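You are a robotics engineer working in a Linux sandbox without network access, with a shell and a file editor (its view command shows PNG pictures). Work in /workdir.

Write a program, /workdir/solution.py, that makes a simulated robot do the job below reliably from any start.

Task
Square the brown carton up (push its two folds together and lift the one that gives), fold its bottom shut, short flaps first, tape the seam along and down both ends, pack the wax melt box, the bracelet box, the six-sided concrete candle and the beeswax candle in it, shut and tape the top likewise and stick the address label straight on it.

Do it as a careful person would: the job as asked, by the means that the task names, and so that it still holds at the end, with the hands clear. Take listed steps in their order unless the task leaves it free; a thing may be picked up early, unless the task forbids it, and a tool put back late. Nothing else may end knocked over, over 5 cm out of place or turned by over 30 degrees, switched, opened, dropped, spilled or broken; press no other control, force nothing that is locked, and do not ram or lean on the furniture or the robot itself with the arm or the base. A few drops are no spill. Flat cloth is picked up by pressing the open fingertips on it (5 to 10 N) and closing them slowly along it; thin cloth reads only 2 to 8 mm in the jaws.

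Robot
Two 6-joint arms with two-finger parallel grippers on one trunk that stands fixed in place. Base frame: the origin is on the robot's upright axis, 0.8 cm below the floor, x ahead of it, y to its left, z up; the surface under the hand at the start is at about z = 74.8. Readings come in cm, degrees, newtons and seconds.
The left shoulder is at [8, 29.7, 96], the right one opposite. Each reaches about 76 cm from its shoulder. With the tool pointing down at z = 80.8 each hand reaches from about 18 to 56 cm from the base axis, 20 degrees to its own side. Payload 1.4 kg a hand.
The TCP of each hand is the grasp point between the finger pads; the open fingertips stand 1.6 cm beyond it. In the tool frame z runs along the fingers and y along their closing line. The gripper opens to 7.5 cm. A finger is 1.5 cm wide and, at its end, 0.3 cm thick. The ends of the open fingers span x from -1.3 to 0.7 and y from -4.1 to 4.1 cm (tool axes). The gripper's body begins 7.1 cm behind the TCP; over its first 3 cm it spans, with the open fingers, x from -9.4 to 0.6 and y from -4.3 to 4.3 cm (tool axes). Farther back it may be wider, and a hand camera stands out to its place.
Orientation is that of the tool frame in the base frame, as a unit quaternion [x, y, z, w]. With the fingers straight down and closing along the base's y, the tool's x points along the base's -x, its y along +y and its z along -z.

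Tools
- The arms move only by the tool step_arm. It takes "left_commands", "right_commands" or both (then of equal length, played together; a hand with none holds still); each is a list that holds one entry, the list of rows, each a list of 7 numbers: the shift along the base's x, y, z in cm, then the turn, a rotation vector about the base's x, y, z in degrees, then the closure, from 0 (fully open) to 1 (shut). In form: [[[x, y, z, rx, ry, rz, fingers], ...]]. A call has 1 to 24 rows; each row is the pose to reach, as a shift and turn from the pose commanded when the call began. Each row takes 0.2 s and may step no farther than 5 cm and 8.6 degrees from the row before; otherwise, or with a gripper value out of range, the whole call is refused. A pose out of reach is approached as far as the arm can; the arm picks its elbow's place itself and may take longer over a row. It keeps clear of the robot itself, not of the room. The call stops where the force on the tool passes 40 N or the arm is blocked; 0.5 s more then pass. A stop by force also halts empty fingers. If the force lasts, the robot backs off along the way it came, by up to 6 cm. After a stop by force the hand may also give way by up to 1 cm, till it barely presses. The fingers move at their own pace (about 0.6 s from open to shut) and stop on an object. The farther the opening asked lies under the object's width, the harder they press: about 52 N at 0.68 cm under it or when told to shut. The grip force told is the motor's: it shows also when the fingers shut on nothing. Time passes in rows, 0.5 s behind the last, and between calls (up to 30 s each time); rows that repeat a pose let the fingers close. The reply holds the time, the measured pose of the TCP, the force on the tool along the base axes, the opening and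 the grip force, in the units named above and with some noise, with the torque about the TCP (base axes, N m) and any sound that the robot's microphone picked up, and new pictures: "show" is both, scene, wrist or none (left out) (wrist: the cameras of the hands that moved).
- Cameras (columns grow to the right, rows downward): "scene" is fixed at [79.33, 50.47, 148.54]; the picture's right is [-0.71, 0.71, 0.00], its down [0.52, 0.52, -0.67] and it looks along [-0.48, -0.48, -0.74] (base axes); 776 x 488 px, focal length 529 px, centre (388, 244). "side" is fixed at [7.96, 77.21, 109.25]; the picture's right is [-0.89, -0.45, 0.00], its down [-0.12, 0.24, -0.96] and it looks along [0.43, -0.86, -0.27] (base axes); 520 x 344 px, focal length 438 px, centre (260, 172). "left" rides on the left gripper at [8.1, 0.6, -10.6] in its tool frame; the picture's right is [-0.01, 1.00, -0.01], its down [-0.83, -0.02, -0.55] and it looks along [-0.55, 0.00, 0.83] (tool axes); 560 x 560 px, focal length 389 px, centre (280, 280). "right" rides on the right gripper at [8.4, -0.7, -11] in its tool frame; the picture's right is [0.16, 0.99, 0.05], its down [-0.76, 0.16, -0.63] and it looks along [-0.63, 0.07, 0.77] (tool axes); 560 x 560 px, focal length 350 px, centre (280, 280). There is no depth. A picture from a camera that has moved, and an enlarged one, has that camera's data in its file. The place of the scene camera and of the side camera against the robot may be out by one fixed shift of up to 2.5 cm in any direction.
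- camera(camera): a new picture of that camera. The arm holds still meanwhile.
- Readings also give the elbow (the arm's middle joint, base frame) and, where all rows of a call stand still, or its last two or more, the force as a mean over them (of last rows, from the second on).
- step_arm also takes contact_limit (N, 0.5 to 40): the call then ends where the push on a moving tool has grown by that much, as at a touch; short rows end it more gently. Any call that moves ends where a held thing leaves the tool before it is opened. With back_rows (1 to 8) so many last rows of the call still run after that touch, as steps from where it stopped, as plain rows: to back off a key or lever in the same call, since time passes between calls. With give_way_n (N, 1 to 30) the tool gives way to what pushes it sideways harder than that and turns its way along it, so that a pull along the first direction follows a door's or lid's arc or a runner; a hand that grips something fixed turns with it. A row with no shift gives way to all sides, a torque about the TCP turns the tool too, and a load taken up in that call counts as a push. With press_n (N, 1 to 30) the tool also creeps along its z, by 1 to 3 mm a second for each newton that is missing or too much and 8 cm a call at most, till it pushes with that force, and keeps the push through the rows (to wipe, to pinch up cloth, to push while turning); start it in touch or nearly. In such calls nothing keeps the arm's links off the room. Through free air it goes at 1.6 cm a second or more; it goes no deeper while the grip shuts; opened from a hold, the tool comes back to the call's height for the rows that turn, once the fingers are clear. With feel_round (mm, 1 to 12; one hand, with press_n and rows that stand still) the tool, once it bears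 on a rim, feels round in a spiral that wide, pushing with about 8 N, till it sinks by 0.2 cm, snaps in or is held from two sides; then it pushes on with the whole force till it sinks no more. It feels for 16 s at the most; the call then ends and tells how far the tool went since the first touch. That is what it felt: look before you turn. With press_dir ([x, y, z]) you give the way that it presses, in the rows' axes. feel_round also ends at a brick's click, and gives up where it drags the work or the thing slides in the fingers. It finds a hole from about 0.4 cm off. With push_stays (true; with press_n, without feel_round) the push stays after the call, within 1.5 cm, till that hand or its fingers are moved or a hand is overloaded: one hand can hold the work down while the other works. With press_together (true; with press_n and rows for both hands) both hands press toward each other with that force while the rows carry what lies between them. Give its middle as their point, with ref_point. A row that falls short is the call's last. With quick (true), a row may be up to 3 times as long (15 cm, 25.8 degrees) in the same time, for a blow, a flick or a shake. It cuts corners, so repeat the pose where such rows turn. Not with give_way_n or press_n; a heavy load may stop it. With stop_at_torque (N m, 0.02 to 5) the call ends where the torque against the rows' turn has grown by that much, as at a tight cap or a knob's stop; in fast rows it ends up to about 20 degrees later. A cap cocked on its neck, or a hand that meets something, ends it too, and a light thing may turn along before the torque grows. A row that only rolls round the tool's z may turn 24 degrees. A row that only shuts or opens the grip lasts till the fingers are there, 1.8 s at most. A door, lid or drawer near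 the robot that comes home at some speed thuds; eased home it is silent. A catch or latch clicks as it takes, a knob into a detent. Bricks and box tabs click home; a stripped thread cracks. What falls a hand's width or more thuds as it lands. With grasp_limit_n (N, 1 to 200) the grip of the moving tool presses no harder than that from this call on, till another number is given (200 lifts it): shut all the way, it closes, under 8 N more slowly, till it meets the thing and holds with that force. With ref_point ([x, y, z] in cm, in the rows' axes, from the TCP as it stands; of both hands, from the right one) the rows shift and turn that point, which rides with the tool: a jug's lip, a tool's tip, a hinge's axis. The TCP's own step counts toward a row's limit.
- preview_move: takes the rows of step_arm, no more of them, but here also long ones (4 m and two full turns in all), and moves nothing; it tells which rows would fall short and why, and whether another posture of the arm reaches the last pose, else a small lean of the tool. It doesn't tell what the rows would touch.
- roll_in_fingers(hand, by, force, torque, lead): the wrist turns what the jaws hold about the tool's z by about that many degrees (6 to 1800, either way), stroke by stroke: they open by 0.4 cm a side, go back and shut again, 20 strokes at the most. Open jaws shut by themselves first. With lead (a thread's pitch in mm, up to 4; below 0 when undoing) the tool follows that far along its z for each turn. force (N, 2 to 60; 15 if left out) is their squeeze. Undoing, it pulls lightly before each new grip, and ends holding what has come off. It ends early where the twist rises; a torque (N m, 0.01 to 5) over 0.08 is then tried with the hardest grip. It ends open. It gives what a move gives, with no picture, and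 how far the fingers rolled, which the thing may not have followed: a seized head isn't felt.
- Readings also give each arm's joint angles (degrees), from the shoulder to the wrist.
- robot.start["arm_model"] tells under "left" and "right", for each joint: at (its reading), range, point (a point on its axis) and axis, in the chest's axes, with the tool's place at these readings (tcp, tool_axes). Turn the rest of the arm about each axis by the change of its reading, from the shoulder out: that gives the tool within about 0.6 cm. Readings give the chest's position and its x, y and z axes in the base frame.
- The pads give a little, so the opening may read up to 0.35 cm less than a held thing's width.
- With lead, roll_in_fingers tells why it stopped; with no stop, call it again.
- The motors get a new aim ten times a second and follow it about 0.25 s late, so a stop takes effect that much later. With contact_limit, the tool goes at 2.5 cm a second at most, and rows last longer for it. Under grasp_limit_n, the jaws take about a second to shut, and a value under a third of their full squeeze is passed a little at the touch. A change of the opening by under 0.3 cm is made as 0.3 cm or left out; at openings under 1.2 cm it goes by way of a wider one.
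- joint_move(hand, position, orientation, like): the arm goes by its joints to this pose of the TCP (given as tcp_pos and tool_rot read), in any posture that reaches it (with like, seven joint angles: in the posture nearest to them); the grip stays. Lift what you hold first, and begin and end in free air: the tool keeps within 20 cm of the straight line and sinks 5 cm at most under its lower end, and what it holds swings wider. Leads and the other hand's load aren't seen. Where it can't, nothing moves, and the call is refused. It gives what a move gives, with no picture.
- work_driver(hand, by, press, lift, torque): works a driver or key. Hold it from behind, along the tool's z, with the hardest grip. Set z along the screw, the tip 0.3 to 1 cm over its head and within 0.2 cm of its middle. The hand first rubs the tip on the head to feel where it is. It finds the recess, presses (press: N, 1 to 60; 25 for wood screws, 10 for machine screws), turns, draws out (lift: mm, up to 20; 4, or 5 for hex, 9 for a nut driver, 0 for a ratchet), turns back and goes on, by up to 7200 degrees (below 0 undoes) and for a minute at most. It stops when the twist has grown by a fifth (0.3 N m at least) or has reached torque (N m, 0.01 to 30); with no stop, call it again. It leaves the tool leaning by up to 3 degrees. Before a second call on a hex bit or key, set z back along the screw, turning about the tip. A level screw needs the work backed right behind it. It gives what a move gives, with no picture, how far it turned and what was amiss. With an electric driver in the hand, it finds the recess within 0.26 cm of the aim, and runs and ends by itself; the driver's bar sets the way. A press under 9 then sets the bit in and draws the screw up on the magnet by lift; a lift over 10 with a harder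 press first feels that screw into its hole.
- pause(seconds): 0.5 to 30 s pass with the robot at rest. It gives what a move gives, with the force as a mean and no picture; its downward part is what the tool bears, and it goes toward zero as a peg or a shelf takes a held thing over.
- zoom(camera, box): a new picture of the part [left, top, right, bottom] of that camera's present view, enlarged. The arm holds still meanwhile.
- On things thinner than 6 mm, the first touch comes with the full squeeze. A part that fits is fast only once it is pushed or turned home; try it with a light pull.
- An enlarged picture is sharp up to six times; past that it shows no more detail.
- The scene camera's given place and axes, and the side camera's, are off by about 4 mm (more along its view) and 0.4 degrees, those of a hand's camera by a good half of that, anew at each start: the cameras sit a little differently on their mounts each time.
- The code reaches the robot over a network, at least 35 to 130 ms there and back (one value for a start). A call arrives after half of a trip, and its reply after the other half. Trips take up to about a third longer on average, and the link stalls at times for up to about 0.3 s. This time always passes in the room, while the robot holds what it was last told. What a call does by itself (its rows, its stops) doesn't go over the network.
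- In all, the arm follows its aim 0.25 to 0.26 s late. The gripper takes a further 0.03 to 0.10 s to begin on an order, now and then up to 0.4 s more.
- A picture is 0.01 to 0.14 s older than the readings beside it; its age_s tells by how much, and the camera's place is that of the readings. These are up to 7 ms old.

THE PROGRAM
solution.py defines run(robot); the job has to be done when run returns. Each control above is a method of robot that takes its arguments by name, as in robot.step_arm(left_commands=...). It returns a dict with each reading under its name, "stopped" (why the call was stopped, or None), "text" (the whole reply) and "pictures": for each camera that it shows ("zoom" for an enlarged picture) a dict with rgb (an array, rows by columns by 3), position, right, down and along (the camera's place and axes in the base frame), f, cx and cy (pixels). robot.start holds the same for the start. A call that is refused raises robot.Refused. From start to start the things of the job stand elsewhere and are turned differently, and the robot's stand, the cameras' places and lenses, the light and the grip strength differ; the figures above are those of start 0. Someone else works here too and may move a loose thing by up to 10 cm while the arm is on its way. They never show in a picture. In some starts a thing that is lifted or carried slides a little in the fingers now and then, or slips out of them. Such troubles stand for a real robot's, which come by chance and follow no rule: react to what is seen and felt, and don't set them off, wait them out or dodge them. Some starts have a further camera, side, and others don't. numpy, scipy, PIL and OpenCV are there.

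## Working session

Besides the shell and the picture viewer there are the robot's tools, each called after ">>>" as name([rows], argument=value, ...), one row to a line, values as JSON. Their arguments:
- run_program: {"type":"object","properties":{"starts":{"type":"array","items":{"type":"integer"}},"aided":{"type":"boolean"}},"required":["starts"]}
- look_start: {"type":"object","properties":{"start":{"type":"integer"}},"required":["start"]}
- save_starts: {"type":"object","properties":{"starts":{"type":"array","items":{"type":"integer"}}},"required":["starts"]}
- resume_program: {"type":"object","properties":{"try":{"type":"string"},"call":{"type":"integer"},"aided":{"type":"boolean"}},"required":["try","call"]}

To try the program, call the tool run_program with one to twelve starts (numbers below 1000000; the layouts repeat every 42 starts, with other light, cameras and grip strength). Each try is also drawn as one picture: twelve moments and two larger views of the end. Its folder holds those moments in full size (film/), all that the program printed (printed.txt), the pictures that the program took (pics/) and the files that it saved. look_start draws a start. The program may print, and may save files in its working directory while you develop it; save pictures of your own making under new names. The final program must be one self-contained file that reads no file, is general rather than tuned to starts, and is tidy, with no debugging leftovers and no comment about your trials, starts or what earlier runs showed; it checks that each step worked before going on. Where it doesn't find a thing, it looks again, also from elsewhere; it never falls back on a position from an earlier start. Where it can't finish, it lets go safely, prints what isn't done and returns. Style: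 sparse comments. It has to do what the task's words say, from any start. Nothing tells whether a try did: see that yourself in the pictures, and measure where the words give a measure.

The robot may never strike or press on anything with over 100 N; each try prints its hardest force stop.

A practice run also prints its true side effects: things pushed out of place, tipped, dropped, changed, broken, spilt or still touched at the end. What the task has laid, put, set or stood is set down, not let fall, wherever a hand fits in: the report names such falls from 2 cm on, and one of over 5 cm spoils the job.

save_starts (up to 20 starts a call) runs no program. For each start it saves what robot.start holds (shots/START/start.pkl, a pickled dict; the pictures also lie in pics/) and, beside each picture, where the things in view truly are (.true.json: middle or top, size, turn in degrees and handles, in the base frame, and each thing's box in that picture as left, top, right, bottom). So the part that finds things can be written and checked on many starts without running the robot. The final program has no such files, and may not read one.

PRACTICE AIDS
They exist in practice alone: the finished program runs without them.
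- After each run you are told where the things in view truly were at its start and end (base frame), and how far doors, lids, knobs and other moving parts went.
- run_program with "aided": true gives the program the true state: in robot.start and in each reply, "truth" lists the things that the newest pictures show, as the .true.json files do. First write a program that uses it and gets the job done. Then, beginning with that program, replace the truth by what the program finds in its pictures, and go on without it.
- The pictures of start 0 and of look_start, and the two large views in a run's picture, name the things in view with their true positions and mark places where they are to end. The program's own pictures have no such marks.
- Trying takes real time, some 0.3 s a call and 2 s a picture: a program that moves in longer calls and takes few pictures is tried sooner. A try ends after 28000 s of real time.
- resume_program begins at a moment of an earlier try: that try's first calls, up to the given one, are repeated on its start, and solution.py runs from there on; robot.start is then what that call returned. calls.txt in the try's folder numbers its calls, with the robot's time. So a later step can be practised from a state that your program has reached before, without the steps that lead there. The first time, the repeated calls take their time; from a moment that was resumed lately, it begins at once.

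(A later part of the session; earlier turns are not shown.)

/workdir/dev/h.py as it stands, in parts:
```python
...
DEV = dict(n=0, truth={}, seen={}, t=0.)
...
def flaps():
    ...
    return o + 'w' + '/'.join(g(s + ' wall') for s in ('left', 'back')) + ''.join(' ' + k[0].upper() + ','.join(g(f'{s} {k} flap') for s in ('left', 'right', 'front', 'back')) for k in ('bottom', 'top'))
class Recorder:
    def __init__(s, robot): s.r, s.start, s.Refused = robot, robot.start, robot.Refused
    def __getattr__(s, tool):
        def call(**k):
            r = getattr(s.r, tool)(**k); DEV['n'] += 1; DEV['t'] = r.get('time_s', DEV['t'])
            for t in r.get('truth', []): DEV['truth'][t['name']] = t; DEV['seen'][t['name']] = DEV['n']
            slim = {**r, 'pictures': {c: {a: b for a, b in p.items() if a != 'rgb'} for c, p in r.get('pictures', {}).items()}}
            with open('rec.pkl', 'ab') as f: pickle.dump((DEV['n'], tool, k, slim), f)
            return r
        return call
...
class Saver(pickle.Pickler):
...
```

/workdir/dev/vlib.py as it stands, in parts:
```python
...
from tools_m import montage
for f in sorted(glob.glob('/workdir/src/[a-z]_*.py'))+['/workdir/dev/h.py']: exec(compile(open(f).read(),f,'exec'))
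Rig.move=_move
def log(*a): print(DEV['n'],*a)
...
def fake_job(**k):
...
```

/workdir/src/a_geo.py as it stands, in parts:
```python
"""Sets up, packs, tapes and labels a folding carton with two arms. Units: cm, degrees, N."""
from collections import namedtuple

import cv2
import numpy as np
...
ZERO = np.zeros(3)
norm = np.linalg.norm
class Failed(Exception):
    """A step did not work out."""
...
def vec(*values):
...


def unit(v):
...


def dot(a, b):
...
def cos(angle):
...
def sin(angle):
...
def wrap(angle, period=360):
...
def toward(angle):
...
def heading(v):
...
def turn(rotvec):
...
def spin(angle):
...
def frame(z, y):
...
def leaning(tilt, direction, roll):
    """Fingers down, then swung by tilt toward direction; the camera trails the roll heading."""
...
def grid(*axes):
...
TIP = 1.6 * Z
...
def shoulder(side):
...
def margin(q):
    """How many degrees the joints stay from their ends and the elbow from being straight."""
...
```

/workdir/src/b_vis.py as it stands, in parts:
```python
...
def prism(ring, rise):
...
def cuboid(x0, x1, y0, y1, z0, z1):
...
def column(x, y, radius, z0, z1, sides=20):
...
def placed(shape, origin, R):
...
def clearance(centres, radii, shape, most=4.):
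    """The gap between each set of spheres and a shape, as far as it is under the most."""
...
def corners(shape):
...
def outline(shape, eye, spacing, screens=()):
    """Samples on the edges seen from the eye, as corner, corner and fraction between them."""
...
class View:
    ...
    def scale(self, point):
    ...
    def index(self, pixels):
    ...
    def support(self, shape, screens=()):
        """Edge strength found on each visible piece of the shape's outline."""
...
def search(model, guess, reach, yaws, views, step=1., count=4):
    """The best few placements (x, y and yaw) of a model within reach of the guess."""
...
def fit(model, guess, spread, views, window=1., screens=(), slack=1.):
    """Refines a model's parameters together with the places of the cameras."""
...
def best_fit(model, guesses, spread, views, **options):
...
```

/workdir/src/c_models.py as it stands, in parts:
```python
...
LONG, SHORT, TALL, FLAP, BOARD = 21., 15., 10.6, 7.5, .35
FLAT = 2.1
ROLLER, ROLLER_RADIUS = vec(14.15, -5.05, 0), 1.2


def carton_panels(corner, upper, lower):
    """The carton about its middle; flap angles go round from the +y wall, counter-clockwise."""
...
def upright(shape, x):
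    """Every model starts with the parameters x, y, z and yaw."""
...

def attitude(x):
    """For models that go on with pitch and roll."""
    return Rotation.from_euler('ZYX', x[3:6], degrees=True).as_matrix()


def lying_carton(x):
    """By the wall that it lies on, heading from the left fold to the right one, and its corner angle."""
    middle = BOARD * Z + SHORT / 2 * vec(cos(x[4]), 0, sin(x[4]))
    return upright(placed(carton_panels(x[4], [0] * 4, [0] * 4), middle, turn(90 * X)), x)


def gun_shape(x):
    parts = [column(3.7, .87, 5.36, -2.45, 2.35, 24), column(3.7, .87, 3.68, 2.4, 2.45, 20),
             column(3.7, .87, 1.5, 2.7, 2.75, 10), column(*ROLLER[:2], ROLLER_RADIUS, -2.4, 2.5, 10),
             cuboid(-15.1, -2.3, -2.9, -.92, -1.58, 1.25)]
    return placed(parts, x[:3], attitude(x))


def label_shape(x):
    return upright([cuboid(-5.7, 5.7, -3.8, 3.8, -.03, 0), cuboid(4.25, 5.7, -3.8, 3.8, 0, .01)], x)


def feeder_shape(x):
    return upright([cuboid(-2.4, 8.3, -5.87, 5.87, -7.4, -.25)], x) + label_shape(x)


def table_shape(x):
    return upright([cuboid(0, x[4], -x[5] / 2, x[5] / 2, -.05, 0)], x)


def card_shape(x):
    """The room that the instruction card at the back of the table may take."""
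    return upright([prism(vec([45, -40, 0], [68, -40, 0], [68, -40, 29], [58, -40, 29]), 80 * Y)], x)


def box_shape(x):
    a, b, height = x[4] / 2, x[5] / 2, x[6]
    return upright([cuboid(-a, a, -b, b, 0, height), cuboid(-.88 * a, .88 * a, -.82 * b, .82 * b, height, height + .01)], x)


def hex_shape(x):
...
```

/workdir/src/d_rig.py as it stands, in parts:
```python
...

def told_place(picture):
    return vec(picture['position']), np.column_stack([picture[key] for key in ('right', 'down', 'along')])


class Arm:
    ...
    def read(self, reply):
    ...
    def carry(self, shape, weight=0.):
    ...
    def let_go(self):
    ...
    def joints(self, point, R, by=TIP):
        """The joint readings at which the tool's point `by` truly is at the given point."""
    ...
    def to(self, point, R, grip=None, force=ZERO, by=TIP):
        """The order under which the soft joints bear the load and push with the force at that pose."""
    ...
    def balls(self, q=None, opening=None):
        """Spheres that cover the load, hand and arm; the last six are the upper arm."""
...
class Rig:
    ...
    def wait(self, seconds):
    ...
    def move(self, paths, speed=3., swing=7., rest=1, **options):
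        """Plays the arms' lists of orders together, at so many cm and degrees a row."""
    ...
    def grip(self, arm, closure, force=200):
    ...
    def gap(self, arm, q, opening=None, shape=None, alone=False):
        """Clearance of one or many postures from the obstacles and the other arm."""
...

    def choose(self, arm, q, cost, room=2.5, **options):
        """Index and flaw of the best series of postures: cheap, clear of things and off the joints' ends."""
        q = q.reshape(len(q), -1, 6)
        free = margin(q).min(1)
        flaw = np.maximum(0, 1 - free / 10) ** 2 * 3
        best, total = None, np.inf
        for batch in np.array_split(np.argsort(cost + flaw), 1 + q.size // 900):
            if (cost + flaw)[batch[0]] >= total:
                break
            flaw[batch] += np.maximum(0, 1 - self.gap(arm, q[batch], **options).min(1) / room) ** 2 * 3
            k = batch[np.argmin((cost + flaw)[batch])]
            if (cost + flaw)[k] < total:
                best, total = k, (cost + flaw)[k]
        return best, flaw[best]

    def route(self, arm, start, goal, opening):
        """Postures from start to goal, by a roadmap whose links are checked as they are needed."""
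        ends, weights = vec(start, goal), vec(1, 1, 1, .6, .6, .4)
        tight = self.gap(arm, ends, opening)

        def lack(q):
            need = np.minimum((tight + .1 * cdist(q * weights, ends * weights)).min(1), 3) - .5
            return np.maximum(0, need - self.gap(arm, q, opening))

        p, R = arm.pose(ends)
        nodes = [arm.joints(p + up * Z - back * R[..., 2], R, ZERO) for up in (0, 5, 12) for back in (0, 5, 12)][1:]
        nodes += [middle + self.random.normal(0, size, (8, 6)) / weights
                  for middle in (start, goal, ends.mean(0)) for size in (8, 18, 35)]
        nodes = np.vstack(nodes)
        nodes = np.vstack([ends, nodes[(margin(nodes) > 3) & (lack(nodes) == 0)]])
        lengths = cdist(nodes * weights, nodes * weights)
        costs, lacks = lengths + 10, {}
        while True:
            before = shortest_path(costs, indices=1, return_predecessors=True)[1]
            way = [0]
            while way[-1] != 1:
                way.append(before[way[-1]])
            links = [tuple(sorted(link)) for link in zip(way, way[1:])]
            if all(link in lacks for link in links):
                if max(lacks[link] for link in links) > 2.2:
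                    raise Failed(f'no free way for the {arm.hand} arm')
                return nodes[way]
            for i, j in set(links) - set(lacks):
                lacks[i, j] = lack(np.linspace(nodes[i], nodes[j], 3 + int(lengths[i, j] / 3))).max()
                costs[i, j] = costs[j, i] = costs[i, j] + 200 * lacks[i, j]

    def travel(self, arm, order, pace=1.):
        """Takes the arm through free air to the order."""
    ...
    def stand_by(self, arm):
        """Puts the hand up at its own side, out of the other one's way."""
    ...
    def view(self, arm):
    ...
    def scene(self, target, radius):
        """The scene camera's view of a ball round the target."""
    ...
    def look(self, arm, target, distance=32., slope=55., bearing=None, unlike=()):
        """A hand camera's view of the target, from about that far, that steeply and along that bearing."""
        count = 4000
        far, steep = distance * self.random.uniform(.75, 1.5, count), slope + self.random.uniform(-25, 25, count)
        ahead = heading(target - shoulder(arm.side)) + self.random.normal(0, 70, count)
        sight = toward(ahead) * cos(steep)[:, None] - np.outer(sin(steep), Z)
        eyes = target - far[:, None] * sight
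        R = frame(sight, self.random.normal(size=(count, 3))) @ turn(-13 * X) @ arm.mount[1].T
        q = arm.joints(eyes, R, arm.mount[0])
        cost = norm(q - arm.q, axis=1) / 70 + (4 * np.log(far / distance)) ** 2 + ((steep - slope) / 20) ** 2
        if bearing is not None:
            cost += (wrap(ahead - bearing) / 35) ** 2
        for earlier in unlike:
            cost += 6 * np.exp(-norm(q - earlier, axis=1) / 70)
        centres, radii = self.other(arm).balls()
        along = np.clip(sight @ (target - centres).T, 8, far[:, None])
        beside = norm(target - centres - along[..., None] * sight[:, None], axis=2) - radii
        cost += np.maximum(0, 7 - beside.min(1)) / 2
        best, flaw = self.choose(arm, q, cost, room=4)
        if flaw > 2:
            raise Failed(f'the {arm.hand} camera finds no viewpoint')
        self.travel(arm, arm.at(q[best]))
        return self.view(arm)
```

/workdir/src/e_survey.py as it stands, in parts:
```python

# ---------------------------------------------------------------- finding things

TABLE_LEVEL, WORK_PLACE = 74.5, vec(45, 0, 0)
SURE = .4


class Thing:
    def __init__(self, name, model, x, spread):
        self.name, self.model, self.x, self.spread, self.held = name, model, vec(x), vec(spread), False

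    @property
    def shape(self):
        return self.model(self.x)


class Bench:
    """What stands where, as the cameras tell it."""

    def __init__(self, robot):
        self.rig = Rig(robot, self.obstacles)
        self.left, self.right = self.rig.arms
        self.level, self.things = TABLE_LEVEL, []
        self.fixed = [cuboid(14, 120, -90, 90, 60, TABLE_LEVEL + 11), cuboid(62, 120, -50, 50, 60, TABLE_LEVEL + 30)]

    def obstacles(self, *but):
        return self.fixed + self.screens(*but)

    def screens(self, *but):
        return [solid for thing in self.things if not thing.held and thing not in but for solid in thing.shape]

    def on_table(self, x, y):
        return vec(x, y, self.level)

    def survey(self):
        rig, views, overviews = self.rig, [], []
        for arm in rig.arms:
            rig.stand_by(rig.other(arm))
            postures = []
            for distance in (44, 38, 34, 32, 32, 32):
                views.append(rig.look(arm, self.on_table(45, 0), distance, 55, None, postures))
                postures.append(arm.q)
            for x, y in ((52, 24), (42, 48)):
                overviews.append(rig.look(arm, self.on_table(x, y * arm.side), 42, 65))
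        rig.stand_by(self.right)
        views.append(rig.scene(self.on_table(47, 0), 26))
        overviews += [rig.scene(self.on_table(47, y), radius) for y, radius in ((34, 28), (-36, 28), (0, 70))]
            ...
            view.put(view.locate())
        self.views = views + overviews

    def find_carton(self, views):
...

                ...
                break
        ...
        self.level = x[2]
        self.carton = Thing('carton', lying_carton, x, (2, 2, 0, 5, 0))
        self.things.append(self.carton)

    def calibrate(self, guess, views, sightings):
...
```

View /workdir/view/a.png

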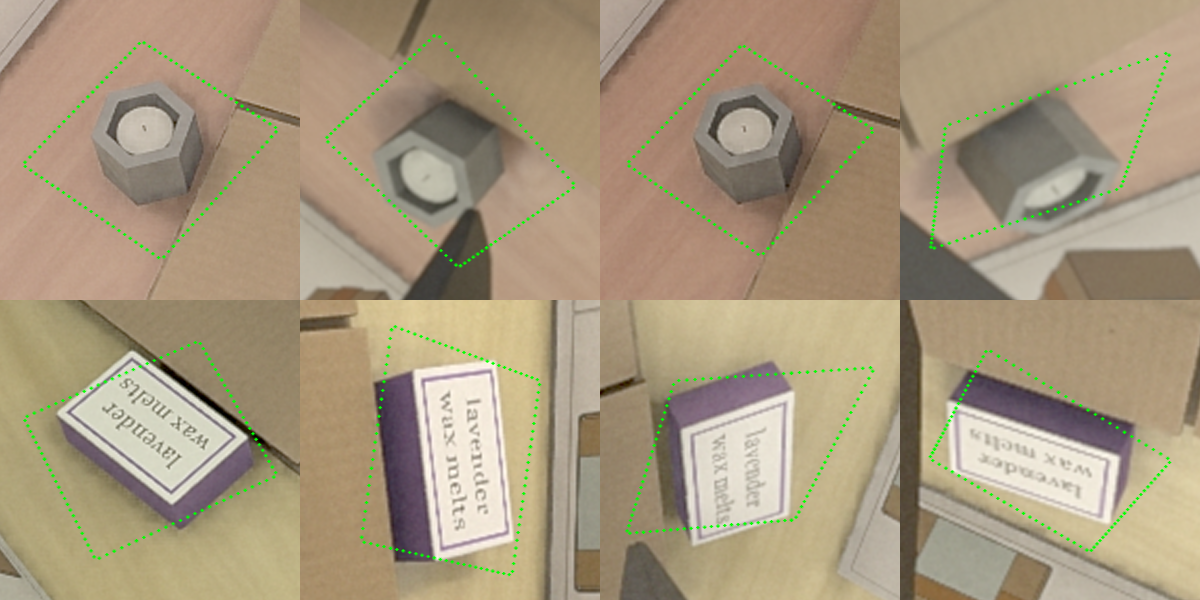

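```bash
cd /workdir && python3 - <<'E'
import re
def sub(f,a,b):
    s=open(f).read(); assert a in s,(f,a); open(f,'w').write(s.replace(a,b,1))
sub('src/a_geo.py','from collections import namedtuple\n','from collections import namedtuple\nfrom functools import partial\n')
s=open('src/c_models.py').read()
s=s[:s.index('def attitude(x):')]+'''def attitude(x):
    return Rotation.from_euler('ZYX', x[3:6], degrees=True).as_matrix()


def rigid(parts, x):
    """Goes on with pitch, roll and scale."""
    return placed(parts, x[:3], attitude(x) * x[6])


def lying_carton(x):
    """By the wall that it lies on, heading from the left fold to the right one, and its corner angle."""
    middle = BOARD * Z + SHORT / 2 * vec(cos(x[4]), 0, sin(x[4]))
    return upright(placed(carton_panels(x[4], [0] * 4, [0] * 4), middle, turn(90 * X)), x)


def rim_height(x):
    return TALL + FLAP * cos(x[9]) + BOARD * sin(x[9])


def standing_carton(x):
    """Goes on with the corner angle, the four upper flaps and the lower ones."""
    return upright(carton_panels(x[4], x[5:9], [x[9]] * 4), x[:4] + vec(0, 0, rim_height(x) - TALL / 2, 0))


def label_shape(x):
    return upright([cuboid(-5.7, 5.7, -3.8, 3.8, -.03, 0), cuboid(4.25, 5.7, -3.8, 3.8, 0, .01)], x)


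def feeder_shape(x):
    return upright([cuboid(-2.4, 8.3, -5.87, 5.87, -7.4, -.25)], x) + label_shape(x)


def table_shape(x):
    return upright([cuboid(0, TABLE_DEPTH, -TABLE_WIDTH / 2, TABLE_WIDTH / 2, -.05, 0)], x)


def furniture_shape(x):
    """The table, and the room that the instruction card at its back may take."""
    return upright([cuboid(0, TABLE_DEPTH, -TABLE_WIDTH / 2, TABLE_WIDTH / 2, -20, 0),
                    prism(vec([45, -40, 0], [68, -40, 0], [68, -40, 29], [58, -40, 29]), 80 * Y)], x)


def box_parts(length, width, height):
    a, b = length / 2, width / 2
    return [cuboid(-a, a, -b, b, 0, height), cuboid(-.88 * a, .88 * a, -.82 * b, .82 * b, height, height + .01)]


def hex_parts(length, width, height):
    return [column(0, 0, length / 2, 0, height, 6), column(0, 0, .415 * width, height, height + .01, 6)]


def pillar_parts(_, width, height):
    return [column(0, 0, width / 2, 0, height, 16)]


GUN_PARTS = [column(3.7, .87, 5.36, -2.45, 2.35, 24), column(3.7, .87, 3.68, 2.4, 2.45, 20),
             column(3.7, .87, 1.5, 2.7, 2.75, 10), column(*ROLLER[:2], ROLLER_RADIUS, -2.4, 2.5, 10),
             cuboid(-15.1, -2.3, -2.9, -.92, -1.58, 1.25)]
'''
s=s.replace("FLAT = 2.1\n","FLAT = 2.1\nTABLE_DEPTH, TABLE_WIDTH = 69.5, 119.5\n")
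open('src/c_models.py','w').write(s)

f='src/d_rig.py'; s=open(f).read()
a=s.index('    def choose('); b=s.index('    def route(')
s=s[:a]+'''    def choose(self, series, cost, room=2.5, **options):
        """Index and flaw of the best of many series of postures: cheap, clear of things, off the joints' ends."""
        series = {arm: q.reshape(len(cost), -1, 6) for arm, q in series.items()}
        flaw = sum(lack(margin(q).min(1), 10) for q in series.values())
        best, total = None, np.inf
        for batch in np.array_split(np.argsort(cost + flaw), 1 + len(cost) // 60):
            if (cost + flaw)[batch[0]] >= total:
                break
            for arm, q in series.items():
                flaw[batch] += lack(self.gap(arm, q[batch], **options).min(1), room)
            k = batch[np.argmin((cost + flaw)[batch])]
            if (cost + flaw)[k] < total:
                best, total = k, (cost + flaw)[k]
        return best, flaw[best]

'''+s[b:]
s=s.replace('def lack(q):','def shortfall(q):').replace('(lack(nodes) == 0)','(shortfall(nodes) == 0)').replace('= lack(np.linspace','= shortfall(np.linspace')
s=s.replace("self.choose(arm, q, cost, room=4)","self.choose({arm: q}, cost, room=4)")
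s=s.replace("def told_place(picture):",'''def lack(value, wanted):
    """A cost that is 0 where the value is ample and 3 where it is nil."""
    return 3 * np.maximum(0, 1 - value / wanted) ** 2


def told_place(picture):''')
open(f,'w').write(s)

f='src/e_survey.py'; s=open(f).read()
s='''

# ---------------------------------------------------------------- finding things

TABLE_LEVEL = 74.5
SURE = .5
GOODS = (('wax melt box', box_parts, (8.62, 5.27, 2.64), 180),
         ('bracelet box', box_parts, (7.61, 5.58, 3.04), 180),
         ('concrete candle', hex_parts, (5.77, 5., 4.31), 60),
         ('beeswax candle', pillar_parts, (4.21, 4.21, 7.6), 15))


class Thing:
    """A model, its parameters as last seen, how far they may be off, and the turns to try in a search."""

    def __init__(self, name, model, x, spread, yaws):
        self.name, self.model, self.x, self.spread, self.yaws = name, model, vec(x), vec(spread), yaws
        self.held = None

    @property
    def shape(self):
        return self.model(self.x)

    @property
    def middle(self):
        points = corners(self.shape)
        return (points.min(0) + points.max(0)) / 2


class Good(Thing):
    def __init__(self, name, parts, size, period, place):
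        super().__init__(name, partial(rigid, parts(*size)), (*place, 0, 0, 0, 1),
                         (1, 1, 0, 8 * (period > 15), 0, 0, .04), range(0, period, 15))
        self.nominal, self.period, self.packed = vec(size), period, False

    @property
    def size(self):
        return self.nominal * self.x[6]


'''+s[s.index('class Bench:'):]
s=s.replace('''        self.views = views + overviews
''','''        self.find_table([views[0], views[6], *overviews[1::2], overviews[-1]])
        self.gun = Thing('tape gun', partial(rigid, GUN_PARTS), (50, -35, self.level + 2.9, 0, 0, 0, 1),
                         (1.5, 1.5, 0, 6, 0, 0, 0), range(-96, 97, 12))
        self.feeder = Thing('label', feeder_shape, (50, -42, self.level + 7.5, 0), (1.5, 1.5, .2, 6), range(-96, 97, 12))
        self.goods = [Good(*good, self.on_table(48, 27)) for good in GOODS]
        self.find_all(self.right, [self.gun, self.feeder], (28, 28), [*overviews[2:4], overviews[5]], views)
        self.find_all(self.left, self.goods, (28, 35), [views[0], *overviews[:2], overviews[4]], views[1:])
        self.fixed = furniture_shape(self.table)

    def find_table(self, views):
        guesses = search(table_shape, (*self.on_table(26, 0), 0), vec(14, 28), range(-12, 13, 2), views, 2, 8)
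        found = best_fit(table_shape, guesses, (3, 3, 0, 3), views, window=2)
        log('table', found.evidence, found.x)
        if found.evidence < .4:
            raise Failed('the table was not found')
        self.table = found.x

    def inset(self, points):
        """How far the points lie inside the free part of the table."""
        local = (points - self.table[:3]) @ spin(self.table[3])
        return np.minimum(22.5 - abs(local[..., 0] - 22.5), TABLE_WIDTH / 2 - abs(local[..., 1]))

    def find_all(self, arm, things, reach, views, further=()):
        """Searches round the things' places, takes the surest first, and looks from elsewhere for the rest."""
        missing = list(things)
        for _ in range(4):
            found, screens = [], self.screens(*missing)
            for thing in missing:
                for x in search(thing.model, thing.x, vec(reach), thing.yaws, views, thing.spread[0], 7):
                    best = sorted([*views, *further], key=lambda view: -len(view.support(thing.model(x))))[:5]
                    found.append((fit(thing.model, x, thing.spread, best, thing.spread[0], screens), thing))
            for result, thing in sorted(found, key=lambda item: -item[0].evidence):
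                if thing in missing and result.evidence > SURE and self.vacant(thing, result.x):
                    log(thing.name, round(result.evidence, 2), result.x, miss(thing, result.x))
                    thing.x = result.x
                    missing.remove(thing)
                    self.things += [thing] * (thing not in self.things)
            if not missing:
                return
            spots = missing[0].x[:2] + vec(reach) * self.rig.random.uniform(-.6, .6, (4, 2))
            views, further = [self.rig.look(arm, self.on_table(*spot), 36) for spot in spots], views
        raise Failed(f'the {missing[0].name} was not found')

    def vacant(self, thing, x):
        return clearance(corners(thing.model(x)[:1]).mean(0)[None], 0, self.screens(thing, self.carton)) > .5

    def recognise(self, thing, views, reach=0):
        """Updates the thing's place if the views show it there or within reach."""
        guesses = [thing.x]
        if reach:
            guesses += search(thing.model, thing.x, reach, thing.yaws, views, thing.spread[0], 3)
        spread = thing.spread * (np.arange(len(thing.x)) < 5)
        found = best_fit(thing.model, guesses, spread, views, screens=self.screens(thing))
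        log('see', thing.name, round(found.evidence, 2), found.x, miss(thing, found.x))
        if found.evidence < SURE - .05 or not self.vacant(thing, found.x):
            return False
        thing.x = found.x
        return True

    def find(self, arm, thing, distance=28.):
        """Looks at the thing anew, since it may have been moved."""
        views = [self.rig.look(arm, thing.middle, distance)]
        if not self.recognise(thing, views, 13):
            self.find_all(arm, [thing], (21, 21), views + [self.rig.scene(thing.middle, 22)])
''')
s=s.replace('''        self.carton = Thing('carton', lying_carton, x, (2, 2, 0, 5, 0))
        self.things.append(self.carton)
''','''        self.carton = Thing('carton', lying_carton, x, (1.5, 1.5, 0, 5, 0), range(-30, 31, 6))
        self.things = [self.carton]
''')
open(f,'w').write(s)
sub('dev/h.py','class Recorder:','''def miss(thing, x):
    n = {'concrete candle': 'six-sided concrete candle', 'tape gun': 'red tape gun', 'label': 'address label', 'carton': 'brown carton'}.get(thing.name, thing.name)
    t = DEV['truth'].get(n)
    if not t: return ''
    old = '' if DEV['seen'][n] == DEV['n'] else '(old)'
    c = vec(t['centre']); mine = corners(thing.model(x)[:1]).mean(0) if hasattr(thing, 'period') else x[:3]
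    if thing.name == 'carton': mine = min((thing.model(x)[k].mean((0, 1)) for k in (0, 6)), key=lambda m: norm(m - c))
    return f"ERR{old}{(mine - c).round(1)} {wrap(x[3] - t['yaw'], 30 if 'candle' in n else 90):.0f}" + (f" k{x[6] * thing.nominal[2] / t['size'][2]:.2f}" if hasattr(thing, 'period') else '')
class Recorder:''')
E
cat > src/f_goods.py <<'E'


# ---------------------------------------------------------------- handling

PAD = vec(-.3, 0, 1)
Aim = namedtuple('Aim', 'point R grip force by', defaults=(None, ZERO, TIP))


def closure(opening):
    return float(np.clip(1 - opening / 7.5, 0, 1))


def seen_from_base(site, aim):
    """An aim that is given at a site (x, y, z and yaw), or at many sites."""
    S = spin(site[..., 3])
    return aim._replace(point=site[..., :3] + dot(S, aim.point[..., None, :]), R=S @ aim.R, force=S @ aim.force)


def postures(arm, sites, aims):
    aims = [seen_from_base(sites, aim) for aim in aims]
    return np.stack([arm.joints(aim.point, aim.R, aim.by) for aim in aims], -2)


def above(aim, height, back=0.):
    return aim._replace(point=aim.point + height * Z - back * aim.R[..., 2], force=ZERO)


class Handler(Bench):
    """Picks things up and sets them down."""

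    def go(self, arm, site, aim, pace=1.):
        self.rig.travel(arm, arm.to(*seen_from_base(site, aim)), pace)

    def play(self, site, paths, speed=1., **options):
        self.rig.move({arm: [arm.to(*seen_from_base(site, aim)) for aim in aims] for arm, aims in paths.items()},
                      speed, **options)

    def take(self, arm, thing, widths, force, weight=0.):
        opened = arm.order.grip
        self.rig.grip(arm, 1, force)
        if not widths[0] < arm.width < widths[1]:
            self.rig.grip(arm, opened)
            raise Failed(f'the {thing.name} is not in the fingers')
        arm.carry(thing.shape, weight)
        thing.held = arm

    def release(self, thing, site, opening):
        arm, thing.held = thing.held, None
        thing.x[:4] = site[:4]
        arm.let_go()
        self.rig.grip(arm, closure(opening))

    @staticmethod
    def grasp(good, R, offset=0.):
        _, width, height = good.size
        return Aim(vec(offset, 0, .75 * height - .3), R, by=PAD)

    def pick(self, good, plan):
        """Lifts the good with the left hand by the grasp that the plan returns first."""
        arm = self.left
        for _ in range(4):
            chosen, planned = plan(), good.x
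            grasp = chosen[0]
            self.go(arm, good.x, above(grasp, 5.5)._replace(grip=closure(good.size[1] + 2)))
            if not self.recognise(good, [self.rig.view(arm)]):
                self.find(arm, good)
            elif norm(good.x[:2] - planned[:2]) < 1.5:
                self.play(good.x, {arm: [above(grasp, 3.5), grasp]}, contact_limit=22)
                self.take(arm, good, good.size[1] + vec(-.7, .6), 14)
                self.play(good.x, {arm: [above(grasp, 5)]}, 1.5)
                return chosen
        raise Failed(f'the {good.name} does not stay put')

    def reach_for(self, good):
        """All the grasps on the good, their postures and their costs."""
        roll, tilt, cant = grid(range(0, 360, good.period), range(-15, 56, 5), (-10, 0, 10) if good.period > 60 else [0])
        R = turn(cant[:, None] * toward(roll)) @ leaning(tilt, roll, roll)
        grasp = self.grasp(good, R)
        return R, leaning(tilt, roll, roll), postures(self.left, good.x, [grasp, above(grasp, 5.5)]), (tilt / 45) ** 2 + abs(cant) / 10

    def room_for(self, good, spots, zone):
        """The gap between the good, stood on each spot, and the points of the zone that could touch it."""
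        low = zone[zone[:, 2] < self.level + good.size[2] + 1]
        return cdist(spots[:, :2], low[:, :2]).min(1) - norm(good.size[:2]) / 2.1

    def plan_shift(self, good, zone):
        """A grasp, the grasp as it sets the good down, and a handy site outside the zone."""
        arm, others = self.left, self.screens(good, self.carton)
        spots = np.stack(grid(np.arange(22, 68, 1.5), np.arange(10, 68, 1.5), [self.level]), -1)
        far = norm((spots - shoulder(1))[:, :2], axis=1)
        price = (2 * lack(self.room_for(good, spots, zone), 3) + 4 * lack(self.inset(spots) - 3, 2.5)
                 + 2 * lack(self.room_for(good, spots, corners(others)), 5) + abs(far - 37) / 12)
        handy = np.argsort(price)[:24:2]
        R, level, q, cost = self.reach_for(good)
        easy = np.argsort(cost + lack(margin(q).min(1), 10) + lack(self.rig.gap(arm, q, 7.5, others).min(1), 1))[:12]
        spot, grasp, yaw = (values.astype(int) for values in grid(handy, easy, range(0, 360, 15)))
        sites, down = np.c_[spots[spot], yaw], self.grasp(good, level[grasp])
        q = np.concatenate([q[grasp], postures(arm, sites, [down, above(down, 5.5)])], 1)
        radial = (good.period > 60) * cos(yaw - heading(spots[spot] - shoulder(1))) ** 2
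        cost = cost[grasp] + price[spot] + .4 * radial + norm(q[:, 0] - q[:, 2], axis=1) / 300
        best, flaw = self.rig.choose({arm: q}, cost, 1, opening=7.5, shape=others + self.fixed[1:])
        log('shift', good.name, sites[best], 'flaw %.1f price %.1f' % (flaw, price[spot[best]]), margin(q[best]).round(), R[grasp[best]][:, 2])
        return self.grasp(good, R[grasp[best]]), self.grasp(good, level[grasp[best]]), sites[best], flaw

    def shift(self, good, zone):
        arm = self.left
        self.find(arm, good)
        for _ in range(4):
            if self.plan_shift(good, zone)[-1] < 2.5:
                break
            self.coax(good)
        _, down, site, _ = self.pick(good, lambda: self.plan_shift(good, zone))
        self.go(arm, site, above(down, 4), .7)
        self.play(site, {arm: [above(down, 1), above(down, .1)]})
        self.release(good, site, good.size[1] + 2)
        self.play(site, {arm: [above(down, 5.5)]}, 2)

    def coax(self, good):
        """Draws a good that can't be gripped where it lies nearer with a fingertip."""
        arm, (length, width, _) = self.left, good.size
        way, offset, tilt, direction, roll = grid(range(0, 360, min(good.period, 90)), (-.25, 0, .25), range(0, 61, 10),
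                                                  range(-60, 61, 20), range(-90, 91, 30))
        outward = heading(good.x[:3] - shoulder(1)) - good.x[3]
        ends = (way % 180 == 0) & (good.period > 60)
        if good.period <= 60:
            way = way + 90
        side = toward(way + 90) * (offset * np.where(ends, width, length))[:, None]
        touch = toward(way) * np.where(ends, length, width)[:, None] / 2 + side + 1.3 * Z
        R = leaning(tilt, outward + direction, outward + direction + roll)
        aims = [Aim(touch + toward(way) * out + up * Z, R, 1) for out, up in ((3.2, 4), (3.2, 0), (-2.5, 0), (-1.5, 5))]
        turning = (good.period > 60) * ~ends * offset * np.sign(sin(2 * outward))
        cost = 4 * (1 - cos(way - outward)) + (tilt / 60) ** 2 + (roll / 90) ** 2 + abs(offset) - 4 * turning
        best, flaw = self.rig.choose({arm: postures(arm, good.x, aims)}, cost, 1, opening=0,
                                     shape=self.obstacles(good, self.carton))
        log('coax', flaw, way[best], offset[best], tilt[best], direction[best], roll[best], outward)
        if flaw > 3:
            raise Failed(f'the {good.name} is out of reach')
        aims = [Aim(aim.point[best], R[best], 1) for aim in aims]
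        self.go(arm, good.x, aims[0])
        self.play(good.x, {arm: aims[1:]}, .7)
        self.find(arm, good)
E
cat > src/g_carton.py <<'E'


# ---------------------------------------------------------------- the carton

FORK = 2.2


def stop_fold(corner, push=0., out=0.):
    """The left fingertips on the table at the lying carton's left fold; they yield as its wall leans over."""
    back = np.interp(corner, (104, 135), (0, 6)) + out
    return Aim(vec(-LONG / 2 - .2 - back, 0, .15 + max(0, corner - 115) / 15),
               leaning(np.interp(corner, (45, 95), (30, 48)), 0, 90), 1, push * vec(1, 0, -.12))


def fork_fold(corner, push=0., out=0.):
    """The right fingers as a fork round the lying carton's right fold."""
    fold = vec(LONG / 2 + SHORT * cos(corner), 0, BOARD + SHORT * sin(corner))
    seat = vec(-.3, np.interp(corner, (10, 70), (.25 - FORK / 2, 0)), np.interp(corner, (2, 40, 90, 135), (.6, -.2, 1, 1.5)))
    return Aim(fold + out * X, leaning(np.interp(corner, (8, 40, 95, 135), (30, 42, 42, 24)), 180, 90), closure(FORK),
               -push * unit(fold + LONG / 2 * X), seat)


def pinch(hinge, angle=0., grip=None):
    """The right fingers round the middle of a long flap that leans toward +y by the angle."""
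    R = turn(-angle * X)
    return Aim(hinge + 5 * R[:, 2], R @ leaning(40, 0, 0), grip, by=ZERO)


def pinch_right_flap(rim, angle=0., grip=None):
    return pinch(vec(0, -SHORT / 2 - BOARD / 2, rim), angle, grip)


def push_short_flap(side, rim, angle, push, radius):
    """Closed fingers on the outside of the short flap at that side of the crosswise carton."""
    inward = -side * X
    normal = inward * cos(angle) - Z * sin(angle)
    lean = np.interp(angle, (-60, 0, 110, 160), (.7, .36, .36, -.08))
    R = frame(lean * inward - .3 * Y - Z, X)
    point = vec(side * LONG / 2, 1.5, rim) + radius * (inward * sin(angle) + Z * cos(angle)) - .5 * normal
    return Aim(point, R, 1, push * normal, vec(-.4, 0, 1.6))


class Folder(Handler):
    """Sets the carton up and works its flaps."""

    def choose_site(self, sites, cost, outline, aims, ignore=()):
        """The best site for work on the carton, which there covers the outline."""
        others = self.screens(self.carton, *ignore)
        points = seen_from_base(sites[:, None], Aim(outline, np.eye(3))).point
        cost = cost + lack(self.inset(points).min(1), 2) + lack(clearance(points + Z, 0, others), 3)
        series = {arm: postures(arm, sites, own) for arm, own in aims.items()}
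        best, flaw = self.rig.choose(series, cost, 2, opening=2, shape=others, alone=True)
        log('site', sites[best], 'flaw %.1f cost %.1f' % (flaw, cost[best]), *[margin(q[best]).round() for q in series.values()])
        return sites[best]

    def sites(self, xs, ys, yaws):
        return np.stack(grid(xs, ys, [self.level], yaws), -1)

    def drag_way(self, goal, fraction):
        """Where the flat carton is on its way to the goal: it moves off first and turns later."""
        start = self.carton.x
        yaw = start[3] + wrap(goal[..., 3] - start[3]) * fraction ** 1.5
        a, b = (x[..., :3] + SHORT / 2 * toward(x[..., 3]) for x in (start, goal))
        middle = b + (a - b) * (1 - fraction) ** 1.5
        return np.concatenate([middle - SHORT / 2 * toward(yaw), yaw[..., None]], -1)

    def swept(self, goal, fractions):
        x, y = grid(np.linspace(-LONG / 2, LONG / 2 + SHORT, 9), np.linspace(-1, 1, 7) * (TALL / 2 + FLAP))
        sheet = Aim(np.c_[x, y, 0 * x + 1], np.eye(3))
        return np.concatenate([seen_from_base(self.drag_way(goal, f)[..., None, :], sheet).point for f in fractions], -2)

    def squaring_site(self):
        now = self.carton.x[:4]
        sites = np.vstack([now, self.sites(range(36, 54, 3), range(-4, 27, 3), range(-120, -59, 10))])
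        cost = norm(wrap(sites - vec(45, 7, self.level, -90)) / vec(8, 8, 1, 25), axis=1) / 2 + .6 * (sites != now).any(1)
        cost[1:] += lack(clearance(self.swept(sites[1:], (.3, .6, 1)), 0, self.gun.shape + self.feeder.shape), 1.5)
        lifting = [seen_from_base(vec(0, 0, 0, 180), aim) for aim in self.tube_pinch(90)]
        aims = {self.left: [stop_fold(corner) for corner in (FLAT, 100, 135)],
                self.right: [fork_fold(FLAT, out=1.5), fork_fold(90), fork_fold(135), *lifting]}
        return self.choose_site(sites, cost, corners([cuboid(-12, 27, -9, 13, 0, 0)]), aims, self.goods)

    def work_zone(self):
        return np.stack(grid(range(30, 63, 2), range(-16, 19, 2), [self.level]), -1)

    def make_room(self):
        """Moves the goods away from where the carton and the left hand will go."""
        self.goal = self.squaring_site()
        aims = [stop_fold(FLAT, out=1.5), *map(stop_fold, (100, 118, 135))]
        centres, radii = self.left.balls(postures(self.left, self.goal, aims), 0)
        zone = np.vstack([self.swept(self.goal, np.linspace(0, 1, 6)), self.work_zone(), *(centres - np.outer(radii, Z))])
        for good in sorted(self.goods, key=lambda good: norm(good.x[:3] - shoulder(1)) - 5 * good.size[2]):
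            if self.room_for(good, good.x[None], zone) < 1:
                self.shift(good, zone)

    def drag(self):
        """Slides the flat carton under two fingertips to where both hands reach its folds."""
        for _ in range(8):
            self.find(self.left, self.carton, 36)
            now = self.carton.x[:4]
            off = wrap(self.goal - now)
            if norm(off[:2]) < 2.2 and abs(off[3]) < 5:
                return
            way = [self.drag_way(self.goal, f) for f in np.linspace(0, min(1, 50 / (abs(off[3]) + 1)) ** .67, 5)]
            back = spin(-(now[3] + way[-1][3]) / 2)
            nearer = np.interp((now[:3] + SHORT / 2 * toward(now[3]))[0], (42, 52), (0, 4))
            aims = {}
            for arm in self.rig.arms:
                point = SHORT / 2 * X + back @ vec(-nearer, 10 * arm.side, 1.2)
                tilt = np.arange(8, 36, 3)
                R = back @ leaning(tilt, -30 * arm.side, 0)
                q = np.concatenate([postures(arm, site, [Aim(point, R)]) for site in way], 1)
                aims[arm] = Aim(point, R[np.argmin(lack(margin(q).min(1), 10) + tilt / 20)], 1)
                self.go(arm, now, above(aims[arm], 5))
            self.play(now, {arm: [above(aim, .7)] for arm, aim in aims.items()}, 2)
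            pressing = dict(press_n=4, press_dir=[0, 0, -1])
            self.rig.move({arm: [arm.order] for arm in aims}, rest=6, **pressing)
            paths = {}
            for arm, aim in aims.items():
                along = [seen_from_base(site, above(aim, .7)) for site in way]
                paths[arm] = [arm.to(b.point + 1.6 * unit(b.point - a.point), b.R) for a, b in zip(along, along[1:])]
            self.rig.move(paths, .7, **pressing)
            self.play(way[-1], {arm: [above(aim, 7)] for arm, aim in aims.items()}, 2)
            self.rig.stand_by(self.right)
        raise Failed('the flat carton does not slide into place')

    def squeeze(self, stages, speed=1., rest=2):
        self.play(self.carton.x, {self.left: [stop_fold(*stage) for stage in stages],
                                  self.right: [fork_fold(*stage) for stage in stages]}, speed, rest=rest)

    def watch_tube(self):
        """Measures the lying carton's place and corner angle."""
        carton = self.carton
        views = [self.rig.look(arm, carton.middle, 36, 45) for arm in self.rig.arms]
        for angles in ((90, 78, 66), (102, 50, 35, 20, FLAT)):
            guesses = [x for corner in angles
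                       for x in search(lying_carton, np.r_[carton.x[:4], corner], 13, range(-18, 19, 6), views, 1.5, 1)]
            found = best_fit(lying_carton, guesses, (1.5, 1.5, 0, 5, 8), views, window=1.5)
            log('tube', round(found.evidence, 2), found.x, miss(carton, found.x), flaps())
            if found.evidence > .4:
                carton.x = found.x
                return
        raise Failed('the carton is not where it was squared')

    def square(self):
        """Pushes the folds together and lifts the right one, past square because the card springs back."""
        carton, push, furthest = self.carton, 26, 128
        for _ in range(5):
            if carton.x[4] < 15:
                self.drag()
            corner = max(carton.x[4], FLAT)
            self.go(self.left, carton.x, above(stop_fold(corner, out=1.5), 4))
            self.go(self.right, carton.x, above(fork_fold(corner, out=1.5 * (corner < 40)), 1, 4))
            if corner < 40:
                self.squeeze([(corner, 0, 1.5)])
                self.squeeze([(corner, 0), (corner, 7)], .6)
            if corner < 15:
                self.squeeze([(8, 7), (8, push)], .6, 3)
                self.squeeze([(14, .65 * push)])
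                self.squeeze([(22, 9), (35, 6)])
            self.squeeze([(angle, 4) for angle in np.linspace(max(corner, 45), 100, 5)])
            self.squeeze([(angle, 2) for angle in np.linspace(104, furthest, 4)], .7)
            self.rig.wait(12)
            self.play(carton.x, {self.left: [above(stop_fold(furthest), 1, 3)] * 3,
                                 self.right: [fork_fold(115), fork_fold(100), above(fork_fold(90), 0, 5)]})
            carton.x[4] = 88
            self.watch_tube()
            if carton.x[4] > 86:
                return
            if carton.x[4] < 45:
                push += 4
            else:
                furthest = min(furthest + 1.2 * (90 - carton.x[4]), 150)
        raise Failed('the carton does not stay square')

    @staticmethod
    def tube_pinch(corner):
        """The way onto the near flap of the lying carton's upper wall, seen from the carton turned round."""
        hinge = vec(-SHORT * cos(corner), TALL / 2, SHORT * sin(corner) + .5)
        return [above(pinch(hinge - 2 * Z, 60, 0), 0, 5.5), pinch(hinge - Z, 65, 0), pinch(hinge + Z, 70)]

    def crosswise_site(self, rim):
        sites = self.sites(np.arange(38, 50), np.arange(-6, 7), (85, 90, 95))
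        aims = {arm: [push_short_flap(arm.side, rim, angle, 0, 5.5) for angle in (-30, 45, 150)] for arm in self.rig.arms}
        aims[self.right] += [pinch_right_flap(rim), above(pinch_right_flap(rim), 5)]
        cost = norm((sites - vec(41, 0, self.level, 90)) / 8, axis=1)
        return self.choose_site(sites, cost, FOOTPRINT, aims)

    def stand(self):
        """Lifts the tube by a bottom flap and stands it crosswise, bottom up."""
        carton, arm = self.carton, self.right
        self.rig.stand_by(self.left)
        site, (near, onto, level) = carton.x[:4] + vec(0, 0, 0, 180), self.tube_pinch(carton.x[4])
        goal, standing = self.crosswise_site(TALL + FLAP), pinch_right_flap(TALL + FLAP)
        self.go(arm, site, near)
        self.play(site, {arm: [onto]}, 1.5)
        self.rig.grip(arm, .7, 20)
        self.play(site, {arm: [level]})
        self.take(arm, carton, (.15, .7), 20)
        hinge = level.point - 5 * vec(0, sin(70), cos(70))
        way = [seen_from_base(site, pinch(hinge + up * Z, angle)) for up, angle in ((7, 60), (10, 40))]
        way += [seen_from_base(goal, aim) for aim in (pinch(vec(0, -4.7, TALL + FLAP + 6), 20), above(standing, 3))]
        self.play(np.zeros(4), {arm: way}, 2, swing=5, rest=2)
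        self.play(goal, {arm: [standing]}, .5)
        carton.model, carton.x = standing_carton, np.r_[goal, 90, np.zeros(5)]
        self.release(carton, goal, 4.5)
        self.play(goal, {arm: [above(standing, 1, 6)]}, 2)


FOOTPRINT = np.stack(grid(np.linspace(-11, 11, 7), np.linspace(-8, 8, 5), [0]), -1)
E
cat > src/y_run.py <<'E'


class Job(Folder):
    STEPS = ('survey', 'make_room', 'square', 'stand')
E
cat > /tmp/t4.py <<'E'
exec(open('/workdir/dev/vlib.py').read())
for s in sys.argv[1:]:
    DEV['truth']={}; print('##',s)
    j=fake_job(d=f'/workdir/runs/057_start{s}'); t=time.time(); j.rig.travel=lambda *a:j.rig.wait(1)
    try: j.survey()
    except IndexError: print('needs more views'); continue
    print(round(time.time()-t)); del j.rig.travel; j.rig.robot=None
    Saver(open(f'/tmp/job_{s}.pkl','wb')).dump((j,DEV))
E
(python3 /tmp/t4.py 2 3 4 6 7 > /tmp/o1 2>&1 & python3 /tmp/t4.py 9 12 15 16 19 > /tmp/o2 2>&1; wait); cat /tmp/o1 /tmp/o2 | grep -v "calibrated\|rev" | sed 's/\[[^]]*\] ERR(old)//; s/^4. //' | paste -sd' ' | sed 's/## /\n/g'
```

```text
2 table 0.7898994284060488 [33.35 -2.25 73.81 -2.56] label 0.72 [ 51.09 -45.88  81.33  17.26] ERR[-0.  -0.1 -0.3] 0 tape gun 0.7 [ 57.87 -27.57  76.71  13.15   0.     0.     1.  ] ERR[-0.2  0.  -0.3] 0 bracelet box 0.76 [ 61.02  30.84  73.81 134.82   0.     0.     1.  ] ERR[-0.2  0.1 -0.4] -0 k0.98 wax melt box 0.68 [50.73 45.77 73.81  7.87  0.    0.    1.  ] ERR[-0.1  0.1 -0.4] -0 k0.98 concrete candle 0.67 [48.95 27.32 73.81 28.99  0.    0.    1.02] ERR[-0.   0.2 -0.3] -0 k1.00 needs more views 
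3 table 0.7331306455166336 [31.87 -9.27 75.11 -1.27] label 0.72 [ 71.77 -48.66  82.63  -4.47] ERR[-0.3  0.2  0.2] 1 tape gun 0.68 [ 52.46 -31.25  78.01 -50.67   0.     0.     1.  ] ERR[-0.3  0.2  0.2] 0 bracelet box 0.73 [ 56.71  25.25  75.11 103.99   0.     0.     0.92] ERR[-0.5  0.4  0.2] 1 k1.00 wax melt box 0.7 [69.08 30.11 75.11 77.56  0.    0.    0.93] ERR[-0.6  0.4  0.2] 1 k0.98 beeswax candle 0.67 [40.62 43.76 75.11  0.    0.    0.    0.99] ERR[-0.7  0.3  0.1] -4 k0.96 concrete candle 0.66 [44.8  20.78 75.11 -9.32  0.    0.    1.02] ERR[-0.5  0.1  0.2] 1 k1.00 19 
4 table 0.7036403559459147 [19.82 -4.55 73.52 -2.79] tape gun 0.71 [ 39.54 -28.7   76.42 -52.14   0.     0.     1.  ] ERR[-0.4 -0.1  0.2] -0 label 0.71 [ 58.49 -39.83  81.18  -6.14] ERR[-0.4 -0.3  0.3] -0 wax melt box 0.75 [55.65 17.1  73.52 37.41  0.    0.    0.99] ERR[-0.5 -0.2  0.1] -1 k0.97 bracelet box 0.72 [40.77 39.68 73.52 81.32  0.    0.    0.99] ERR[-0.1 -0.   0.1] 0 k0.97 beeswax candle 0.71 [43.37 20.95 73.52  0.    0.    0.    1.02] ERR[-0.3 -0.1 -0. ] -8 k0.96 concrete candle 0.66 [35.57 27.07 73.52 24.02  0.    0.    1.05] ERR[-0.3 -0.1  0.2] -1 k0.98 20 
6 table 0.7784242424242425 [31.86  4.15 74.29  4.87] tape gun 0.72 [-0.3  0.  -0.4] -0 label 0.71 [ 63.32 -33.97  81.74 -15.16] ERR[-0.2  0.  -0.5] -0 bracelet box 0.7 [ 44.86  54.85  74.29 136.44   0.     0.     1.02] ERR[-0.3  0.3 -0.5] -1 k0.97 beeswax candle 0.7 [35.91 41.96 74.29  0.    0.    0.    0.92] ERR[-0.2  0.5 -0.4] 11 k0.98 wax melt box 0.7 [59.34 49.39 74.29 38.07  0.    0.    1.02] ERR[-0.4  0.2 -0.5] 0 k0.96 concrete candle 0.63 [54.66 34.89 74.29 16.43  0.    0.    0.93] ERR[-0.2  0.3 -0.4] -1 k1.00 20 
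7 table 0.5399919067063974 [ 19.05 -12.62  73.41  -6.73] label 0.72 [ 31.1  -58.85  80.85 -31.26] ERR[ 0.5  0.3 -0.1] 1 tape gun 0.71 [ 43.67 -39.95  76.31 -12.79   0.     0.     1.  ] ERR[ 0.5  0.4 -0.1] 0 wax melt box 0.77 [49.44 15.71 73.41 22.59  0.    0.    0.99] ERR[ 0.   0.4 -0.1] 1 k1.00 beeswax candle 0.73 [34.71 12.53 73.41  0.    0.    0.    0.94] ERR[ 0.2  0.3 -0.2] -11 k0.97 bracelet box 0.71 [58.73 25.84 73.41 11.74  0.    0.    0.98] ERR[-0.1  0.4 -0.1] 1 k0.99 concrete candle 0.62 [41.13 36.01 73.41 12.41  0.    0.    0.96] ERR[-0.2  0.5 -0.1] 0 k0.99 21 
9 table 0.8186971148944846 [27.08 -5.1  74.63  5.58] label 0.73 [ 59.39 -46.56  82.15  40.96] ERR[-0.5 -0.5 -0.1] -0 tape gun 0.72 [ 50.01 -26.14  77.53  36.63   0.     0.     1.  ] ERR[-0.5 -0.2 -0.1] -0 wax melt box 0.73 [ 62.14   1.48  74.63 109.89   0.     0.     1.01] ERR[-0.5 -0.3 -0.1] -0 k0.99 bracelet box 0.7 [53.64 33.05 74.63  0.31  0.    0.    1.  ] ERR[-0.2 -0.2 -0.2] -1 k0.98 beeswax candle 0.67 [49.12 47.78 74.63  0.    0.    0.    0.98] ERR[-0.2 -0.3 -0.1] 12 k0.98 concrete candle 0.66 [37.12 27.89 74.63 -4.09  0.    0.    1.  ] ERR[-0.1 -0.1 -0.1] -1 k1.00 22 
12 table 0.7618530295000883 [27.17  5.37 73.75 -6.9 ] tape gun 0.72 [ 45.44 -20.74  76.65   4.6    0.     0.     1.  ] ERR[-0.1 -0.3 -0.3] -0 label 0.69 [ 51.14 -37.22  81.26  -6.7 ] ERR[-0.2 -0.4 -0.2] -1 beeswax candle 0.72 [48.54 51.9  73.75  0.    0.    0.    0.95] ERR[ 0.5 -0.3 -0.4] 2 k0.97 wax melt box 0.67 [55.5  44.38 73.75 96.43  0.    0.    0.97] ERR[ 0.4 -0.5 -0.3] -1 k0.99 bracelet box 0.64 [68.1  41.87 73.75 34.5   0.    0.    0.97] ERR[ 0.3 -0.6 -0.3] -0 k0.98 concrete candle 0.6 [68.74 33.35 73.75 34.72  0.    0.    0.98] ERR[ 0.3 -0.7 -0.2] -0 k0.98 18 
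15 table 0.7990585403836624 [32.8   3.54 73.81  3.69] label 0.72 [ 58.72 -37.99  81.35  10.3 ] ERR[ 0.3 -0.3 -0.2] -1 tape gun 0.71 [ 0.3 -0.2 -0.2] -0 wax melt box 0.74 [34.15 36.35 73.81 86.14  0.    0.    1.04] ERR[ 0.6  0.1 -0.2] 0 k0.98 bracelet box 0.73 [ 51.97  37.95  73.81 137.15   0.     0.     1.03] ERR[ 0.5 -0.2 -0.2] 0 k0.98 beeswax candle 0.67 [47.77 48.91 73.81  0.    0.    0.    0.97] ERR[ 0.6 -0.1 -0.3] 12 k0.97 concrete candle 0.62 [66.78 19.72 73.81 -7.55  0.    0.    0.99] ERR[ 0.4 -0.2 -0.2] 0 k1.00 21 
16 table 0.7642854412720254 [ 25.43 -10.33  74.59   0.55] tape gun 0.7 [ 43.9  -29.4   77.49 -28.58   0.     0.     1.  ] ERR[-1.8 -0.2  0.2] -1 label 0.69 [ 66.36 -40.57  82.13  -8.23] ERR[-1.9 -0.4  0.2] -0 bracelet box 0.74 [48.22 21.82 74.59 43.83  0.    0.    0.97] ERR[-1.3 -0.3  0.2] -0 k0.98 wax melt box 0.72 [59.57 27.85 74.59 59.05  0.    0.    0.97] ERR[-1.4 -0.5  0.2] 0 k0.99 beeswax candle 0.67 [48.57 37.18 74.59  0.    0.    0.    0.98] ERR[-1.3 -0.1  0. ] 5 k0.97 concrete candle 0.67 [ 63.22  10.59  74.59 -27.11   0.     0.     1.  ] ERR[-1.6 -0.4  0.1] -0 k0.98 20 
19 table 0.7336330710628199 [ 21.15 -10.57  73.65  -1.14] label 0.75 [ 39.02 -57.26  81.15  36.15] ERR[-0.3 -0.4 -0.2] 0 tape gun 0.74 [ 49.62 -33.28  76.55   2.78   0.     0.     1.  ] ERR[-0.2 -0.5 -0.3] -0 beeswax candle 0.76 [50.27 38.95 73.65  0.    0.    0.    0.96] ERR[ 0.3 -0.4 -0.4] -8 k0.96 bracelet box 0.75 [53.14 19.6  73.65 67.55  0.    0.    1.04] ERR[ 0.1 -0.5 -0.3] -0 k0.99 wax melt box 0.73 [28.64 17.04 73.65 94.78  0.    0.    1.05] ERR[ 0.1 -0.3 -0.3] -0 k0.99 concrete candle 0.65 [33.21 27.75 73.65 61.87  0.    0.    0.99] ERR[ 0.2 -0.3 -0.3] -1 k0.99 20
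```

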